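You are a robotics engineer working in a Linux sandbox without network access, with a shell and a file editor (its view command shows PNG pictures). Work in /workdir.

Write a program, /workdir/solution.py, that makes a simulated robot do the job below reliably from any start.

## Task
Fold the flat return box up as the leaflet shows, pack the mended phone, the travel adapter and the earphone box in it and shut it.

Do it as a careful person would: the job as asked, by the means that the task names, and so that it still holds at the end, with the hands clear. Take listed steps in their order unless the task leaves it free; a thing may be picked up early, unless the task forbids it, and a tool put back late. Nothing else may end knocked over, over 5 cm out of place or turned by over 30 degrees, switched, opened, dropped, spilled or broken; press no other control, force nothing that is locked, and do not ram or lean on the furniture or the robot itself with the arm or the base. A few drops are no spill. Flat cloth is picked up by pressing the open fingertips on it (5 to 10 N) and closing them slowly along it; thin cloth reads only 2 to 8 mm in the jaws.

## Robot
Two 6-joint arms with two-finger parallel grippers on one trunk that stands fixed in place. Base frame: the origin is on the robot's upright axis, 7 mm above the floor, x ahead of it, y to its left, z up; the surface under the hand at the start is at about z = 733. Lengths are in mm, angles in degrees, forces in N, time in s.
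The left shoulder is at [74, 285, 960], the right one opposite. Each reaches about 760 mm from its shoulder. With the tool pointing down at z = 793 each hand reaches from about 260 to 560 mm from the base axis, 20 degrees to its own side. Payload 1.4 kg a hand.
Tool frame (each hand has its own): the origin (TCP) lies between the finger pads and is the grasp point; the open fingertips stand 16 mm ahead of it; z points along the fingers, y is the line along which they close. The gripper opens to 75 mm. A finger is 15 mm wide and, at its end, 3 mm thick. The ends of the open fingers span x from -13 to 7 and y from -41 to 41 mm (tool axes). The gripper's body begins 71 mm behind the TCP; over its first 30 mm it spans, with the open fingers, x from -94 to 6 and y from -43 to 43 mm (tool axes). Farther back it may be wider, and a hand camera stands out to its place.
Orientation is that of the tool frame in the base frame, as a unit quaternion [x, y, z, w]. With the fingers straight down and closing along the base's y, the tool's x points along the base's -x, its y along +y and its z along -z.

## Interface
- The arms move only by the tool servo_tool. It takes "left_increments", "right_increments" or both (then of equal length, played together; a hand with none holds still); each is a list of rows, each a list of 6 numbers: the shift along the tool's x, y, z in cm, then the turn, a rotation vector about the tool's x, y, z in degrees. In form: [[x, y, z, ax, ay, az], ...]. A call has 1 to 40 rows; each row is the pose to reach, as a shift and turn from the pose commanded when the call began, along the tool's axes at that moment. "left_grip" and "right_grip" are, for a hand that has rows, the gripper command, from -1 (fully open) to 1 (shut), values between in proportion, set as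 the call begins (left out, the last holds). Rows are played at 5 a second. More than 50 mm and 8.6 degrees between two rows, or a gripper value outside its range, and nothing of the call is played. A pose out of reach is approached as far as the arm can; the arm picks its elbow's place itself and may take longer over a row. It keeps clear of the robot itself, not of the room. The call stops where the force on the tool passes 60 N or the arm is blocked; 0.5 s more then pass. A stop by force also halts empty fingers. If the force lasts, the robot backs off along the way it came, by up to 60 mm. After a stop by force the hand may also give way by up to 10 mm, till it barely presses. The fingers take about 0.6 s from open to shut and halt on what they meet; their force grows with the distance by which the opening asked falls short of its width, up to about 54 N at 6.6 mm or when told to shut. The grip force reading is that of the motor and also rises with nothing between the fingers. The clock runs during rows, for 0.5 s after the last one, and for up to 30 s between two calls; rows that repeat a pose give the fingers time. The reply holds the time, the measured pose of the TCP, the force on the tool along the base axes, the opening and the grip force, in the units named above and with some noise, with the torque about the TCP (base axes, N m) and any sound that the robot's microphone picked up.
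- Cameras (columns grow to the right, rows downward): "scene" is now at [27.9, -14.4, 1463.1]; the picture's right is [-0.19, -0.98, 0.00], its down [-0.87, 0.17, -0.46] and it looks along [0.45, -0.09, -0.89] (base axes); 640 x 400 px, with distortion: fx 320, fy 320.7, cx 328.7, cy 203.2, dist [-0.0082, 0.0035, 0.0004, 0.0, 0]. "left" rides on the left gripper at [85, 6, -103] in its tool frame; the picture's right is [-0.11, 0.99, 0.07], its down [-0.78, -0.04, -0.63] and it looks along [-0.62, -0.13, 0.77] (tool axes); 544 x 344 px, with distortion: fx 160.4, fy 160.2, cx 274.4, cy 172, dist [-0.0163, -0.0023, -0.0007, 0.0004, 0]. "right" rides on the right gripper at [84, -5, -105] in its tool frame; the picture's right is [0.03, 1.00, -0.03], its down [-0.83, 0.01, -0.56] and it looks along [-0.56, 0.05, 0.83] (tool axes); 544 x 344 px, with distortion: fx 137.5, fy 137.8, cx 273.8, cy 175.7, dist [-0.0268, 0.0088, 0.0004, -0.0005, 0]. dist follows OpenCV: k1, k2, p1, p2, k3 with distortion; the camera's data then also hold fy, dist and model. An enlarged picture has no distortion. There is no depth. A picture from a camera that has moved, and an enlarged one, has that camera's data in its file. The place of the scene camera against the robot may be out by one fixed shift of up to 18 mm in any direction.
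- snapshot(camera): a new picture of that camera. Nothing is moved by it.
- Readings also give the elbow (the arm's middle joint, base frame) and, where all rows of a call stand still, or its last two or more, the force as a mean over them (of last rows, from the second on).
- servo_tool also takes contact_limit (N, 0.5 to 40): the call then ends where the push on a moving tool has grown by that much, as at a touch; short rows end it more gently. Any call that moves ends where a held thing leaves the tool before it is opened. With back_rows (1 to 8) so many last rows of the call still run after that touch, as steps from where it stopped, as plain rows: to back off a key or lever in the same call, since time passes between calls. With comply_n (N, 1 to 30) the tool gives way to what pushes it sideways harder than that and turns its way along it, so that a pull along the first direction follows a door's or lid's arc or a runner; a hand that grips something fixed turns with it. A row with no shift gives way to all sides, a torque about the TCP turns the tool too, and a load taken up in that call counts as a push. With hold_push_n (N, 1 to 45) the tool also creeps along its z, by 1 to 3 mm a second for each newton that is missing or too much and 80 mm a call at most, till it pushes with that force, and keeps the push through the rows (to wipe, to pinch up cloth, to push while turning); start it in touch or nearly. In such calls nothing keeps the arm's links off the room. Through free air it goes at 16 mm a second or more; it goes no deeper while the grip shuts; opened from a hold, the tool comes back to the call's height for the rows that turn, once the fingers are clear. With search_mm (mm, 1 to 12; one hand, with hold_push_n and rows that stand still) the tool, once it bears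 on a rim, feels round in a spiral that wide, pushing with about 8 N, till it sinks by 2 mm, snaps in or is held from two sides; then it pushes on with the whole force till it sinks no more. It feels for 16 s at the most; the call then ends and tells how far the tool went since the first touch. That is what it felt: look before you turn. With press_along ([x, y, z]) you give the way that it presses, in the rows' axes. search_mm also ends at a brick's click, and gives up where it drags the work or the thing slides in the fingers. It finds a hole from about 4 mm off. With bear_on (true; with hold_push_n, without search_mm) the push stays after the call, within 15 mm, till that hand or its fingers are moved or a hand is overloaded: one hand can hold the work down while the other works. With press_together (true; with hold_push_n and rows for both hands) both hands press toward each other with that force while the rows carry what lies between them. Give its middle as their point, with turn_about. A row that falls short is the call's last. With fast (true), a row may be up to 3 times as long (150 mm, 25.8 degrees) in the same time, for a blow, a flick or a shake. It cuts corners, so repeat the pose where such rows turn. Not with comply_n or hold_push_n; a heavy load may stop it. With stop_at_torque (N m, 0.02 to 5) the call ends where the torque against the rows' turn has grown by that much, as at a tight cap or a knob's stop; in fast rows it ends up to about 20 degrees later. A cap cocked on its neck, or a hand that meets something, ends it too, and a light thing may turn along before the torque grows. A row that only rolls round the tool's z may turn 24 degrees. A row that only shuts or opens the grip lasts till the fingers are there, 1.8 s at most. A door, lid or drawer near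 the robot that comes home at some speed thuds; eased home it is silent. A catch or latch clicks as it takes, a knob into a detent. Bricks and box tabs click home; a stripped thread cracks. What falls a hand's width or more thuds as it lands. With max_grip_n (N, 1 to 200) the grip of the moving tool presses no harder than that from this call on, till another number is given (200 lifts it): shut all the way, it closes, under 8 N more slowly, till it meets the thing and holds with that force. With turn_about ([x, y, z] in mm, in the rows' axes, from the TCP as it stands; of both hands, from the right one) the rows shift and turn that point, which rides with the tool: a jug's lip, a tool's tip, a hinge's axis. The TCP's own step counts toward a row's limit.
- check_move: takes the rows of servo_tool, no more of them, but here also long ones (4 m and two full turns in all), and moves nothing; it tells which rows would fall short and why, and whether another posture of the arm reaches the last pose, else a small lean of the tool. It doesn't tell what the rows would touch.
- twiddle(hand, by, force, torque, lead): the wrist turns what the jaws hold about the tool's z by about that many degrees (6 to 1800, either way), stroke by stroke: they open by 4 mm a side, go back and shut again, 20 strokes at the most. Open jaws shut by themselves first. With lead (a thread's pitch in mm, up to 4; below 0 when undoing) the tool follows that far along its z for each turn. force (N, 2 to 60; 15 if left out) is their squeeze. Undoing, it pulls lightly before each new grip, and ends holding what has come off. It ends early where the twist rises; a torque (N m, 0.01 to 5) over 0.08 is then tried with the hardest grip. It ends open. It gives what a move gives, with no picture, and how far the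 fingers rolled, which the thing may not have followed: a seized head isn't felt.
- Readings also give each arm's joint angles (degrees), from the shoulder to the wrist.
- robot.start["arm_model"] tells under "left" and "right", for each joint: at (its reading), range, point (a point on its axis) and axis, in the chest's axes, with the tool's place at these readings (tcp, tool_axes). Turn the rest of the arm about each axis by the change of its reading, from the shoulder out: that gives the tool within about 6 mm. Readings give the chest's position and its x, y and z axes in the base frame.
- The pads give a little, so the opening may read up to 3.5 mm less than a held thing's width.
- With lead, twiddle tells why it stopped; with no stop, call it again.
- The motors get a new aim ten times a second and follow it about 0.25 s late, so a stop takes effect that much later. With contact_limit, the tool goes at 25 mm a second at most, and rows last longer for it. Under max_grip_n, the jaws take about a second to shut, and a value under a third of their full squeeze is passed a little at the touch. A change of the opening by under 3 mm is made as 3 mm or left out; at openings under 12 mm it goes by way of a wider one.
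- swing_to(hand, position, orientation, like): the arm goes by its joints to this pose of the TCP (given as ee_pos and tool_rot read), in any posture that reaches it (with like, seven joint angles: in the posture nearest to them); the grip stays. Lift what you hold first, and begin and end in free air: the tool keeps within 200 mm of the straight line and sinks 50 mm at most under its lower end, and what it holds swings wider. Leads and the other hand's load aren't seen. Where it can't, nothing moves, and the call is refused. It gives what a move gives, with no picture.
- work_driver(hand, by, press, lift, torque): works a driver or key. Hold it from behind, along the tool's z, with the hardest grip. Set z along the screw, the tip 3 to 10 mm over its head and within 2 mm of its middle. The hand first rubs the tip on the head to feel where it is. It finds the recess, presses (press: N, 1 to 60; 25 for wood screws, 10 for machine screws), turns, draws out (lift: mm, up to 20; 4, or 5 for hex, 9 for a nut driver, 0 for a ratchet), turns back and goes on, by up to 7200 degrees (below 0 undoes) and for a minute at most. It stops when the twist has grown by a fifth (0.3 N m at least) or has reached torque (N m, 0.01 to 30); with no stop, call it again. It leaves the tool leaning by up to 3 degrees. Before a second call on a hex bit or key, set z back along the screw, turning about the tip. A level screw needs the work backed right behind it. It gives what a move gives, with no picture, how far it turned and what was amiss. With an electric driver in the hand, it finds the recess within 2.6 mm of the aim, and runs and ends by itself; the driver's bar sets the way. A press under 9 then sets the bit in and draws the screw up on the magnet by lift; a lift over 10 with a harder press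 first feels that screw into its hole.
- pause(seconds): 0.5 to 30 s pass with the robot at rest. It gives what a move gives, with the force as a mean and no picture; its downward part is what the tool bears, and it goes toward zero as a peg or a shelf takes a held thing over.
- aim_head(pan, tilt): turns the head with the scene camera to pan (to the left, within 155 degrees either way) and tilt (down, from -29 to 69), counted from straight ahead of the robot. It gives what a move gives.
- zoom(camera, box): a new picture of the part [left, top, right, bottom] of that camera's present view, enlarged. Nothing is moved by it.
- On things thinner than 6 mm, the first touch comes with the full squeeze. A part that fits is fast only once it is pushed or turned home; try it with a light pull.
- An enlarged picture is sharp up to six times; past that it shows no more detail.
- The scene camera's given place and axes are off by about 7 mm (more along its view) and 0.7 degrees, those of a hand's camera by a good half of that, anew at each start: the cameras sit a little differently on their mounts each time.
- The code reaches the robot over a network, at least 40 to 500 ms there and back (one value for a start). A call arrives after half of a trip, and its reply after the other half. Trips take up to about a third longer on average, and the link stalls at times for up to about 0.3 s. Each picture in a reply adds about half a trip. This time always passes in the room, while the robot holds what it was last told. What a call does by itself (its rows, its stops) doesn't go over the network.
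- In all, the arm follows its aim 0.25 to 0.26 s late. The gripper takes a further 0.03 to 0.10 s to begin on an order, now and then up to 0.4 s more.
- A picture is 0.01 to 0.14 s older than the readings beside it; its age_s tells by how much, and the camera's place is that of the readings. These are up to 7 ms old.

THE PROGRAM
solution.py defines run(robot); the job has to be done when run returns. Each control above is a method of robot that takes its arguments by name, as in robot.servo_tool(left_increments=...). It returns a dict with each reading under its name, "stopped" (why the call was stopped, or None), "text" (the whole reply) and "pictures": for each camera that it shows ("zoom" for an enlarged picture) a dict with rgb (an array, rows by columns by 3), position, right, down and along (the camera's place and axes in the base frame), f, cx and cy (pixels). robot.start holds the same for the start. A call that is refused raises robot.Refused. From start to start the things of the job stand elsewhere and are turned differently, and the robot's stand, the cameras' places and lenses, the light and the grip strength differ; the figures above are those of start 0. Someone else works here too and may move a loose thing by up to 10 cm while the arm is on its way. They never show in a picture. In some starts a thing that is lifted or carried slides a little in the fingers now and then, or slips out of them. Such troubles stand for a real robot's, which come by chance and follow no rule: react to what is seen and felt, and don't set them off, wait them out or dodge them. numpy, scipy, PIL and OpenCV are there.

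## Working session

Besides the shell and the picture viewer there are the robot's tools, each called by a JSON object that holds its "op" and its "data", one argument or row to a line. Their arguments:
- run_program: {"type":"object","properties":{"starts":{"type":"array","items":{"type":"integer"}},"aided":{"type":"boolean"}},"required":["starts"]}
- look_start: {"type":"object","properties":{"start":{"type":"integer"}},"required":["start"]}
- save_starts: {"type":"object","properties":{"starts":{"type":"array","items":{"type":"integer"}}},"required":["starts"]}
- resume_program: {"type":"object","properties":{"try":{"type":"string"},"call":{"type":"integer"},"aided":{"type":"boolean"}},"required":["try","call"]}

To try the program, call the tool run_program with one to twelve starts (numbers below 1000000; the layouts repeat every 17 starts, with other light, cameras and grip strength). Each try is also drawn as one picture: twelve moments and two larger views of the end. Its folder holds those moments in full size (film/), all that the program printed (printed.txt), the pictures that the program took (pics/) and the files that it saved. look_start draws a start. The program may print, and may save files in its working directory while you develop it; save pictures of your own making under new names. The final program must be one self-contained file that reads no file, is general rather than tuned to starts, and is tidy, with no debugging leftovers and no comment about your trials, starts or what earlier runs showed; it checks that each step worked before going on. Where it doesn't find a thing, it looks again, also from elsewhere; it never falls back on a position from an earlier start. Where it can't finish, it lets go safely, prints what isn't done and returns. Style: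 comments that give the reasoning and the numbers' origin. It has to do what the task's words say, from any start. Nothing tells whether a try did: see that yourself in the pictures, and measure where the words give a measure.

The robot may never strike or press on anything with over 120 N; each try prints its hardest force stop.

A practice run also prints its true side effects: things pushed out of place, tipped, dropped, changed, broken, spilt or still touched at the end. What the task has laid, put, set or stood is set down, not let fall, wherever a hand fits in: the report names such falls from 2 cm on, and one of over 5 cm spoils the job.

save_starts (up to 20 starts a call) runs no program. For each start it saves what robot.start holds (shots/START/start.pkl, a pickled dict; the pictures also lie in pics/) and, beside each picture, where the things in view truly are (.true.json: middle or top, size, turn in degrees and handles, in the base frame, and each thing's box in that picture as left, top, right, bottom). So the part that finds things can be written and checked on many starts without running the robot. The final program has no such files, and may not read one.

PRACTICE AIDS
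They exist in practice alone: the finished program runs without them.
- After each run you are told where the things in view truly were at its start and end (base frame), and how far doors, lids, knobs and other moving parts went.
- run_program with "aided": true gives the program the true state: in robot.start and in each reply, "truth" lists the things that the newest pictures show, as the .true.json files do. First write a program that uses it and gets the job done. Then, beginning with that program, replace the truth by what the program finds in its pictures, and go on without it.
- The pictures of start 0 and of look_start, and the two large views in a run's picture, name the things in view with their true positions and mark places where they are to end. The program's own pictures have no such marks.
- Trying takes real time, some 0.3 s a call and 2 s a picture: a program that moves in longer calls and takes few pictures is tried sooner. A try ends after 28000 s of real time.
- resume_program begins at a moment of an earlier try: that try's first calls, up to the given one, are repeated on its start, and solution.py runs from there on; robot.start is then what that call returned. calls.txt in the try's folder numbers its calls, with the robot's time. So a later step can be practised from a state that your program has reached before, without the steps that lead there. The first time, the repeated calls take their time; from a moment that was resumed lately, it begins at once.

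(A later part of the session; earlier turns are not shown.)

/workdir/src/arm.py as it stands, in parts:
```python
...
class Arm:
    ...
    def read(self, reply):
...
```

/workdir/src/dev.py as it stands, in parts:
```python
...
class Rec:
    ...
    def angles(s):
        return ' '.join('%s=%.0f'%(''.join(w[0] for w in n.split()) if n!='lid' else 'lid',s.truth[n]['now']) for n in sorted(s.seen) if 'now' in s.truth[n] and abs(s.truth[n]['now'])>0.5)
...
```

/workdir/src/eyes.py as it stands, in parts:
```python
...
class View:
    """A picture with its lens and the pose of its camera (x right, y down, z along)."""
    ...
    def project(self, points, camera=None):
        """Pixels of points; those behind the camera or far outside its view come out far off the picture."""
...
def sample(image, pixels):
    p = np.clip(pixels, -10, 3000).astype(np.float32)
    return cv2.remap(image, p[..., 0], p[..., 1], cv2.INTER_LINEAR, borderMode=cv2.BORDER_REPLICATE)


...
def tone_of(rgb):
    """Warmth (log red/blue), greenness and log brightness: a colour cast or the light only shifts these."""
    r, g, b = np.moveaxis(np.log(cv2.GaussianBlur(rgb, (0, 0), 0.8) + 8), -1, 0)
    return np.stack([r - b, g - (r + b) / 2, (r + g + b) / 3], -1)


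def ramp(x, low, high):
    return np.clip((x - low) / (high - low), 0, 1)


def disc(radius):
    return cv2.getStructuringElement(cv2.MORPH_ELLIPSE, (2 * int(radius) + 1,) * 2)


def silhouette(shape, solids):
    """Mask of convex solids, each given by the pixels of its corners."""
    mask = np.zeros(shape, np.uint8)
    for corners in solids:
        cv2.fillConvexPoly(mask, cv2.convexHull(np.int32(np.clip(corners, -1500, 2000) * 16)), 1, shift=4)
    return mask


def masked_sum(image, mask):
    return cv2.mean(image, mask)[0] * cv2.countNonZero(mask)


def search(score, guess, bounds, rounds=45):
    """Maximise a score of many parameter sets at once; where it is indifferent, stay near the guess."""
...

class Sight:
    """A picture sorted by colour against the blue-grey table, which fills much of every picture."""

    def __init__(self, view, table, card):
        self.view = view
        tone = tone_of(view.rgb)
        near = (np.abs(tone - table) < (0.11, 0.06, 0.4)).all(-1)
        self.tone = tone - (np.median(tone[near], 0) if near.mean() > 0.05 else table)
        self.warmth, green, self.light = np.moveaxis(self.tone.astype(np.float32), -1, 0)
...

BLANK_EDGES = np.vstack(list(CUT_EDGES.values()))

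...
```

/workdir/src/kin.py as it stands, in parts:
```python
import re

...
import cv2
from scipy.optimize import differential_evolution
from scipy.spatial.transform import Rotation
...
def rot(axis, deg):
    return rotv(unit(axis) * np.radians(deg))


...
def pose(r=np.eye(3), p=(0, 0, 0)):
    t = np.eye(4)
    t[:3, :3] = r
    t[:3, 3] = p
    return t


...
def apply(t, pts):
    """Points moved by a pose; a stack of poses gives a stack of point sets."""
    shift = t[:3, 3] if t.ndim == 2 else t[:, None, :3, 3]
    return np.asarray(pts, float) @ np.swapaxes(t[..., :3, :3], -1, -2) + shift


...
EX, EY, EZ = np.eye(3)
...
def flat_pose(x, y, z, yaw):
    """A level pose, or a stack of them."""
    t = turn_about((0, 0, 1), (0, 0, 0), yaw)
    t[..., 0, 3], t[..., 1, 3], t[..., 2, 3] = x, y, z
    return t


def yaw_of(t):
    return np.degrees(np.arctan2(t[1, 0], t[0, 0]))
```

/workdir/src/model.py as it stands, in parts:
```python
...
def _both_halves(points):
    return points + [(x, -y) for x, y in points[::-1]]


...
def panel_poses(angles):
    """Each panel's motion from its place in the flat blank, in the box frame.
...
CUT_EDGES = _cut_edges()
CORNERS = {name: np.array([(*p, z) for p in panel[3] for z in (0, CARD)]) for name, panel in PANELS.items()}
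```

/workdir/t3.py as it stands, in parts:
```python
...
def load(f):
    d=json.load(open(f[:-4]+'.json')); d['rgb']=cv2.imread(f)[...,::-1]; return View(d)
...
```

View /workdir/pics/a.png

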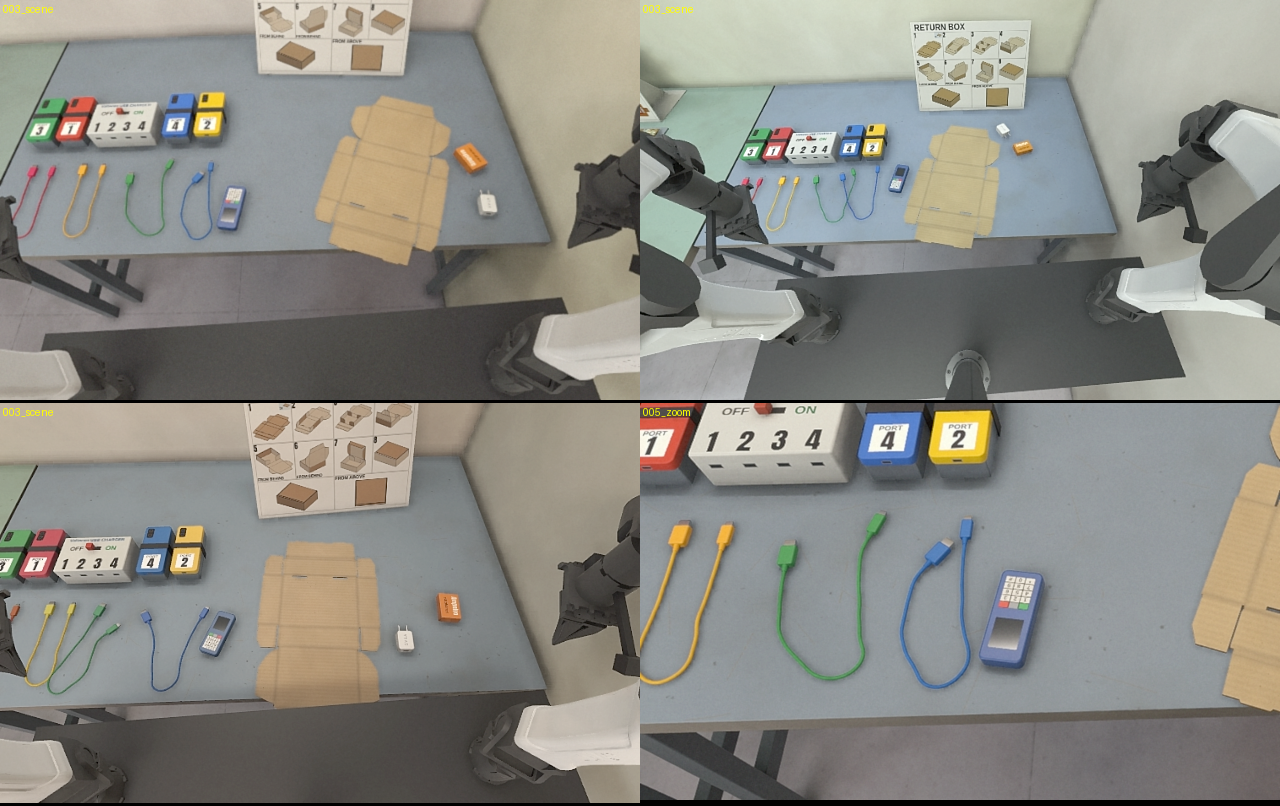

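```bash
cd /workdir && python3 - <<'E'
import json,numpy as np,glob
for n in range(17):
    T={}
    for f in glob.glob(f'shots/{n}/pics/*.true.json'):
        for t in json.load(open(f))['things']: T[t['name']]=t
    b=T['flat return box']; s='%2d box %s %d %s|'%(n,np.int32(b['centre'][:2]),(b['yaw']+270)%360-180,'' if b['size']==[183,143,3] else b['size'])
    for k in('mended phone','travel adapter','earphone box'):
        if k not in T: s+=' - |'; continue
        t=T[k]; c=np.array(t['centre'][:2]); d=c-(60,300*np.sign(c[1])); s+=' %d,%d r%d a%d |'%(*c,np.hypot(*d),(t['yaw']-np.degrees(np.arctan2(d[1],d[0]))+90)%180-90)
    print(s)
E
```

```text
 0 box [382   5] -44 | 324,227 r273 a-21 | 528,-341 r469 a65 | 386,-300 r326 a37 |
 1 box [ 310 -123] -8 | 352,131 r337 a-74 | 547,-345 r489 a76 | 257,-358 r205 a-27 |
 2 box [ 473 -197] -22 | 441,160 r405 a9 | 414,-424 r375 a11 | 538,-420 r492 a36 |
 3 box [366 -27] 13 | 499,194 r451 a27 | 326,-303 r266 a-34 | 449,-251 r392 a87 |
 4 box [418 -38] 2 | 517,209 r465 a-4 | 469,-274 r409 a73 | 380,-263 r322 a-28 |
 5 box [364   8] -22 | 567,168 r523 a-13 | 549,-271 r489 a66 | 350,-296 r290 a-15 |
 6 box [ 432 -137] 21 | 506,188 r459 a-11 | 682,-329 r622 a4 | 479,-406 r432 a49 |
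 7 box [437  18] -13 | 503,202 r453 a0 | 687,-179 r638 a16 | 605,-236 r548 a-81 |
 8 box [481 -49] -21 | 455,188 r410 a44 | 500,-334 r441 a80 | 405,-290 r345 a8 |
 9 box [459   4] 0 | 354,244 r299 a-20 | 520,-229 r465 a-38 | 326,-193 r286 a-37 |
10 box [434 -66] 174 | 362,169 r329 a0 | 319,-244 r264 a-17 | 388,-363 r333 a1 |
11 box [421 -94] 1 | 589,217 r535 a7 | 514,-287 r454 a-7 | 317,-340 r260 a11 |
12 box [414  -1] -6 | 294,243 r240 a84 | 595,-258 r536 a73 | 371,-306 r311 a-57 |
13 box [441 -67] -9 | 381,206 r334 a49 | 469,-325 r409 a70 | 300,-314 r240 a-19 |
14 box [351 -86] 5 | 350,209 r303 a-79 | 457,-282 r397 a48 | 609,-266 r550 a8 |
15 box [ 382 -148] -19 | 547,120 r519 a37 | 264,-360 r212 a-19 | 386,-351 r329 a-6 |
16 box [441 -94] -17 | 368,223 r317 a85 | 338,-320 r278 a-6 | 522,-320 r462 a51 |
```

```bash
cd /workdir && python3 - <<'E'
s=open('src/eyes.py').read()
a=s.index('class Sight:'); b=s.index('BLANK_EDGES =')
new='''def grid(xs, ys):
    return np.stack([*np.meshgrid(xs, ys, indexing="ij"), np.zeros((len(xs), len(ys)))], -1)


CELL = 4.0
PLAN = grid(np.arange(120, 940, CELL), np.arange(-600, 601, CELL))       # the table as seen from above
AROUND = grid(*[np.arange(-340, 341, CELL)] * 2)


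def depth_in(yaw, x0, x1, half_width):
    """How deep each cell around the origin lies within a turned rectangle (below 0: outside)."""
    x, y, _ = np.moveaxis(AROUND @ rot(EZ, yaw), -1, 0)
    return np.minimum(np.minimum(x - x0, x1 - x), half_width - np.abs(y))


def summed(image, kernel):
    return cv2.filter2D(np.float32(image), -1, np.float32(kernel), borderType=cv2.BORDER_CONSTANT)


def palette(view, z):
    """The table's tone in this camera, and how much warmer the card is: the bluest parts ahead are table."""
    pixels = view.project(grid(np.arange(340, 720, CELL), np.arange(-450, 450, CELL)) + z * EZ)
    tones = sample(tone_of(view.rgb), pixels)[view.inside(pixels)]
    table = np.median(tones[tones[:, 0] < np.percentile(tones[:, 0], 50)], 0)
    warmth = tones[:, 0] - table[0]
    return table, np.median(np.r_[0.6, warmth[(warmth > 0.42) & (warmth < 1.1)]])


def box_solids(view, box, angles):
    return [view.project(apply(box @ t, CORNERS[name])) for name, t in panel_poses(angles).items()]


class Sight:
    """A picture sorted by colour against the blue-grey table, which fills much of every picture."""

    def __init__(self, view, table, card):
        self.view = view
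        tone = tone_of(view.rgb)
        near = (np.abs(tone - table) < (0.11, 0.06, 0.4)).all(-1)
        warmth, green, light = np.moveaxis(np.float32(tone - (np.median(tone[near], 0) if near.mean() > 0.05 else table)), -1, 0)
        self.tone = np.dstack([warmth, green, light])  # DEV
        # Grey things (arms, floor, adapter) are about 0.22 warmer than the table, the card about 0.6.
        self.table = ramp(np.abs(warmth), 0.16, 0.09) * ramp(np.abs(green), 0.1, 0.05) * ramp(light, -0.6, -0.4) * ramp(light, 0.3, 0.18)
        self.card = ramp(warmth / card, 0.5, 0.7) * ramp(warmth / card, 2.1, 1.8)
        self.colour = {"blue": ramp(warmth, -0.09, -0.18), "orange": ramp(warmth / card, 1.6, 1.9),
                       "white": ramp(light, 0.08, 0.2) * (1 - self.card) * ramp(np.abs(warmth - 0.25), 0.25, 0.15)}
        # What is neither card nor table may hide the card, so it hardly counts against it.
        self.evidence = np.float32(1.05 * self.card - 0.95 * self.table - 0.05)
        # The open flutes make a cut edge a dark line.
        lines = cv2.morphologyEx(light, cv2.MORPH_BLACKHAT, disc(5))
        self.flutes = cv2.GaussianBlur(np.float32(ramp(lines, 0.05, 0.45) * cv2.dilate(self.card, disc(3))), (0, 0), 1.5)

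    def from_above(self, image, z):
        pixels = self.view.project(PLAN + z * EZ)
        return sample(np.float32(image), pixels) * self.view.inside(pixels)

    def box_score(self, boxes, angles, edged):
        """For a stack of poses and angles: card covered less table covered, plus cut edges that lie on dark lines."""
        view, poses = self.view, panel_poses(angles)
        total = np.array([masked_sum(self.evidence, silhouette(self.card.shape, c)) for c in zip(*box_solids(view, boxes, angles))])
        for name in [n for n in edged if len(CUT_EDGES.get(n, ()))]:
            t, edge = boxes @ poses[name], CUT_EDGES[name]
            points = apply(t, edge[:, :3])
            to_eye = view.pose[:3, 3] - points
            facing = (edge[:, 3:] @ np.swapaxes(t[:, :3, :3], 1, 2) * to_eye).sum(-1) / np.linalg.norm(to_eye, axis=-1)
            pixels = view.project(points)
            total += 30 * (sample(self.flutes, pixels) * view.inside(pixels) * ramp(facing, 0.2, 0.7)).sum(1)
        return total

    def box_mask(self, box, angles):
        return silhouette(self.card.shape, box_solids(self.view, box, angles))

    def misfit(self, box, angles):
        """The share of the outline that has table just inside it or card just outside."""
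        mask = self.box_mask(box, angles)
        inner = cv2.erode(mask, disc(3)) - cv2.erode(mask, disc(6))
        outer = cv2.dilate(mask, disc(6)) - cv2.dilate(mask, disc(3))
        wrong = masked_sum(self.table, inner) + masked_sum(self.card, outer)
        return (wrong + 20) / (wrong + masked_sum(self.card, inner) + 20)

    def find_item(self, item, z, where):
        """The best match (score up to 2, pose) for an item that lies at height z on the cells `where` of the plan."""
        length, width, height = item.size
        own = self.colour[item.colour]
        foreign = np.maximum((1 - self.table) * (1 - self.card), own)
        maps = [self.from_above(m, z + height / 2) for m in (1 - foreign, own)]
        matches = []
        for yaw in range(0, 180, 12):
            depth = depth_in(yaw, -length / 2, length / 2, width / 2)[60:-60, 60:-60]
            inside, ring = depth > 0, (depth < -10) & (depth > -24)
            # An item fills its rectangle, lies free all round (unlike the labels and cases of the
            # chargers' row) and shows its colour on a good part of it.
            score = summed(maps[0], ring / ring.sum() - inside / inside.sum()) + np.minimum(summed(maps[1], inside / inside.sum()) / item.share, 1)
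            cell = np.unravel_index((score * where).argmax(), score.shape)
            matches.append((score[cell] * where[cell], *PLAN[cell][:2], yaw))
        match, *guess = max(matches)
        corners = np.array([(x, y, h) for x in (-length / 2, length / 2) for y in (-width / 2, width / 2) for h in (0, height)])
        evidence = np.float32(own + foreign - 1)

        def fit(p):
            solids = self.view.project(apply(flat_pose(p[0], p[1], z, p[2]), corners * p[3][:, None, None]))
            return 3 * np.array([masked_sum(evidence, silhouette(own.shape, [s])) for s in solids])
        p, _ = search(fit, guess + [1], [(g - 20, g + 20) for g in guess] + [(0.85, 1.15)], 30)
        return match, flat_pose(p[0], p[1], z, p[2])


def fit_box(sights, box, angles, ranges, shift, turn):
    """The box's place, and the folds named in ranges, that explain the pictures best; first the fit's score."""
    names = list(ranges)

    def state(p):
        return flat_pose(p[0], p[1], box[2, 3], p[2]), {**angles, **dict(zip(names, p[3:]))}
    guess = [box[0, 3], box[1, 3], yaw_of(box)]
    bounds = [(g - d, g + d) for g, d in zip(guess, (shift, shift, turn))] + list(ranges.values())
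    p, best = search(lambda p: sum(s.box_score(*state(p), names) for s in sights), guess + [angles[n] for n in names], bounds)
    return (best, *state(p))


'''
open('src/eyes.py','w').write(s[:a]+new+s[b:])
E
cat >> src/model.py <<'E'

# Sizes (mm) are those in the pictures and vary by some percent; the adapter's is that of its body.
# share: the part of its outline that shows its colour. squeeze: N, least for the light carton.
Item = namedtuple("Item", "name size colour share squeeze")
PHONE = Item("phone", (111, 46, 17), "blue", 0.25, 22)
ADAPTER = Item("travel adapter", (51, 36, 22), "white", 0.6, 22)
EARPHONES = Item("earphone box", (64, 44, 20), "orange", 0.6, 10)
E
sed -i 's/^import re$/import re\nfrom collections import namedtuple/; s/^from scipy.optimize/from scipy.ndimage import grey_erosion\nfrom scipy.optimize/' src/kin.py
cat > src/table.py <<'E'


# ---------------------------------------------------------------- the table
class Table:
    """Where the table bears the box and where other things stand, from a picture with the arms out of the way."""

    def __init__(self, sight, box):
        z = box[2, 3]
        bare = cv2.morphologyEx(np.uint8(sight.from_above(cv2.erode(sight.table, disc(1)), z) > 0.5), cv2.MORPH_OPEN, disc(2))
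        blank = sight.from_above(cv2.dilate(sight.box_mask(box, {}), disc(3)), z) > 0.5
        # The floor may have the table's colour, but the table's dark rim parts them. The blank may cut
        # the top in two, so all parts that reach its middle count, and the hull closes the gaps.
        parts = cv2.connectedComponents(bare, connectivity=4)[1]
        top = np.isin(parts, parts[(bare > 0) & (np.abs(PLAN[..., 0] - 500) < 120) & (np.abs(PLAN[..., 1]) < 430)])
        self.top = cv2.fillConvexPoly(np.zeros_like(bare), cv2.convexHull(cv2.findNonZero(np.uint8(top))), 1)
        self.taken = (cv2.erode(self.top, disc(3)) > 0) & (sight.from_above(sight.table, z) < 0.3) & ~blank

    def clash(self, yaw):
        """For each place of the box: how much the blank, with 35 mm round it for the fingers, covers other things."""
        depth = np.max([depth_in(yaw, *part) for part in ((-128, 125, 141), (-177, 293, 88), (135, 245, 128))], 0)
        return summed(self.taken, np.clip(1 + depth / 35, 0, 2) ** 3)

    def station(self, x, borne):
        """The clear place nearest to x ahead, with the box's point `borne` (along its x) over the table."""
        off_top = summed(1 - self.top, depth_in(0, borne - 3, borne + 3, 70) > 0)
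        cost = self.clash(0) + 100 * off_top + ((PLAN[..., 0] - x) / 4) ** 2 + ((PLAN[..., 1] + 10) / 20) ** 2
        return PLAN[np.unravel_index(cost.argmin(), cost.shape)][:2]

    def route(self, box, to):
        """Poses, at most 15 degrees apart, that bring the blank to a place, square to the robot and past other things."""
        def effort(origin):
            return ((PLAN[..., :2] - origin) ** 2).sum(-1) / 100
        beyond_reach = 1e4 * ((np.abs(PLAN[..., 0] - 450) > 140) | (np.abs(PLAN[..., 1]) > 200))
        step = -(np.arange(-40, 41) * CELL) ** 2 / 100
        routes, yaw = [], yaw_of(box)
        for turn in [t for t in (yaw - 360, yaw, yaw + 360) if abs(t) < 220]:
            yaws = np.linspace(turn, 0, max(3, int(abs(turn) / 15) + 1) + 1)[1:]
            # Dynamic programming from the goal backward: the least cost of going on from each cell.
            costs = [1e3 * effort(to)]
            for y in yaws[-2::-1]:
                onward = grey_erosion(grey_erosion(costs[0], structure=step[None]), structure=step[:, None])
                costs.insert(0, onward + self.clash(y) + beyond_reach)
            poses = [box]
            for y, cost in zip(yaws, costs):
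                cell = np.unravel_index((cost + effort(poses[-1][:2, 3])).argmin(), cost.shape)
                poses.append(flat_pose(*PLAN[cell][:2], box[2, 3], y))
            routes.append(((costs[0] + effort(box[:2, 3])).min() + abs(turn), poses[1:]))
        return min(routes, key=lambda r: r[0])[1]
E
cat > t3.py <<'E'
import sys,pickle,json,glob,time
exec(''.join(open(f'/workdir/src/{n}.py').read() for n in 'kin model eyes table'.split()))
np.set_printoptions(precision=1,suppress=True,linewidth=200)
def load(f):
    d=json.load(open(f[:-4]+'.json')); d['rgb']=cv2.imread(f)[...,::-1]; return View(d)
if __name__=='__main__':
  out=[]
  for n in (19,24,27):
    v=load(f'runs/047_start{n}/pics/003_scene.png'); pal=palette(v,738)
    S=Sight(v,*pal); t0=time.time()
    B=max([fit_box([S],flat_pose(430,-50,740,y),{},{},220,55) for y in (0,90,180,270)],key=lambda r:r[0])[1]
    T=Table(S,B); st=[T.station(*a) for a in((430,-40),(430,-205),(322,60),(420,-100))]; print(st,time.time()-t0); t0=time.time()
    im=np.ascontiguousarray(np.dstack([S.from_above(v.rgb[...,c],740) for c in(2,1,0)])); im[T.top==0]*=.5; im[T.taken]=(0,0,255); im=cv2.resize(im,None,fx=1.4,fy=1.4)
    for p in T.route(B,st[0]):
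        o=apply(p,[(*q,0) for q in _both_halves([(293,80),(240,128),(120,141),(-128,141),(-177,88)])]); cv2.polylines(im,[np.int32((o[:,1::-1]-PLAN[0,0,1::-1])/CELL*1.4)],True,(0,255,0))
    out.append(im[::-1,::-1]); print(time.time()-t0); t0=time.time()
    for it in(PHONE,ADAPTER,EARPHONES):
        for f in('003_scene','005_zoom','006_zoom'):
            m,p=Sight(load(f'runs/047_start{n}/pics/{f}.png'),*pal).find_item(it,740,T.top>0); print('%.2f'%m,np.int32(p[:2,3]),int(yaw_of(p)),end=' | ')
        print(it.name)
    print(time.time()-t0)
  cv2.imwrite('pics/a.png',np.hstack(out))
E
python3 t3.py
```

```text
[array([428., -32.]), array([532., -28.]), array([320., -28.]), array([428., -32.])] 2.5573220252990723
0.08688044548034668
1.75 [439 164] -10 | 1.85 [438 163] -10 | 0.52 [ 545 -432] 12 | phone
1.96 [ 408 -436] 163 | 1.66 [474 156] 73 | 1.97 [ 406 -435] 171 | travel adapter
1.69 [790 236] 84 | 1.08 [704 235] 54 | 1.63 [ 541 -431] 21 | earphone box
4.151557922363281
[array([428.,  -8.]), array([504.,  -4.]), array([324.,  -8.]), array([420., -12.])] 2.8714075088500977
0.09187173843383789
1.90 [519 202] 167 | 1.94 [517 202] 166 | 0.60 [864 -77] 85 | phone
1.97 [ 715 -180] 21 | 1.45 [494 202] 167 | 1.98 [ 713 -180] 25 | travel adapter
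1.66 [ 610 -241] 94 | 1.58 [746 304] 86 | 1.78 [ 620 -242] 106 | earphone box
3.817976713180542
[array([424., -20.]), array([424., -20.]), array([320., -20.]), array([416., -20.])] 2.7306675910949707
0.6393239498138428
1.83 [374 179] 157 | 1.89 [373 177] 157 | 0.51 [ 410 -379] -9 | phone
1.96 [ 325 -251] -4 | 1.54 [349 182] 157 | 1.96 [ 324 -252] 175 | travel adapter
1.73 [ 404 -366] -6 | 1.55 [680 267] 87 | 1.77 [ 402 -375] 171 | earphone box
4.344703912734985[ WARN:0@22.273] global loadsave.cpp:1063 imwrite_ Unsupported depth image for selected encoder is fallbacked to CV_8U.
```

View /workdir/pics/a.png

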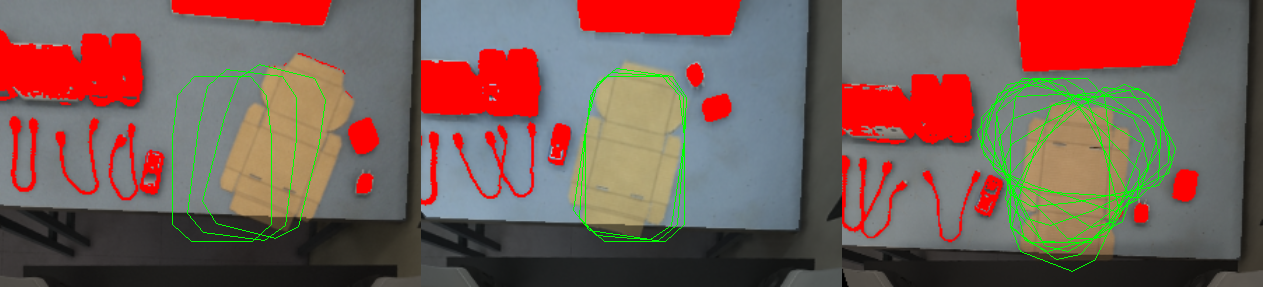

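```bash
cd /workdir && cat > t4.py <<'E'
from t3 import *
for n in range(17):
    v=load(f'shots/{n}/pics/000_scene.png'); pal=palette(v,738); S=Sight(v,*pal)
    T={t['name']:t for t in json.load(open(f'shots/{n}/pics/000_scene.true.json'))['things']}
    m=cv2.erode(np.uint8(S.tone[...,0]>1.05),disc(2)); k,lab,st,c=cv2.connectedComponentsWithStats(m); s='%2d card %.2f '%(n,pal[1])
    e=v.project(np.array(T['earphone box']['centre'])) if 'earphone box' in T else np.zeros(2)
    for i in range(1,k):
        if st[i,4]>12:
            t=np.median(S.tone[lab==i],0); s+=('*' if np.linalg.norm(c[i]-e)<14 else '')+'%.1f/%.2f '%(t[0],t[1]/t[0])
    print(s)
E
python3 t4.py
```

```text
 0 card 0.61 1.1/0.21 1.7/0.39 *1.4/0.06 
 1 card 0.54 *1.4/0.17 
 2 card 0.54 
 3 card 0.61 *1.3/0.07 
 4 card 0.76 2.0/0.36 2.2/0.38 *2.0/0.21 
 5 card 0.68 1.5/0.33 1.3/0.31 *1.6/0.04 
 6 card 0.53 1.2/-0.32 
 7 card 0.57 
 8 card 0.54 *1.3/0.12 
 9 card 0.64 1.5/0.32 *1.7/0.16 
10 card 0.58 *1.4/0.13 
11 card 0.66 1.2/-0.25 *1.8/0.17 
12 card 0.58 1.1/0.30 *1.6/0.20 
13 card 0.64 *1.7/0.19 
14 card 0.59 1.6/0.29 
15 card 0.56 *1.3/0.00 
16 card 0.63 *1.4/0.07 
```

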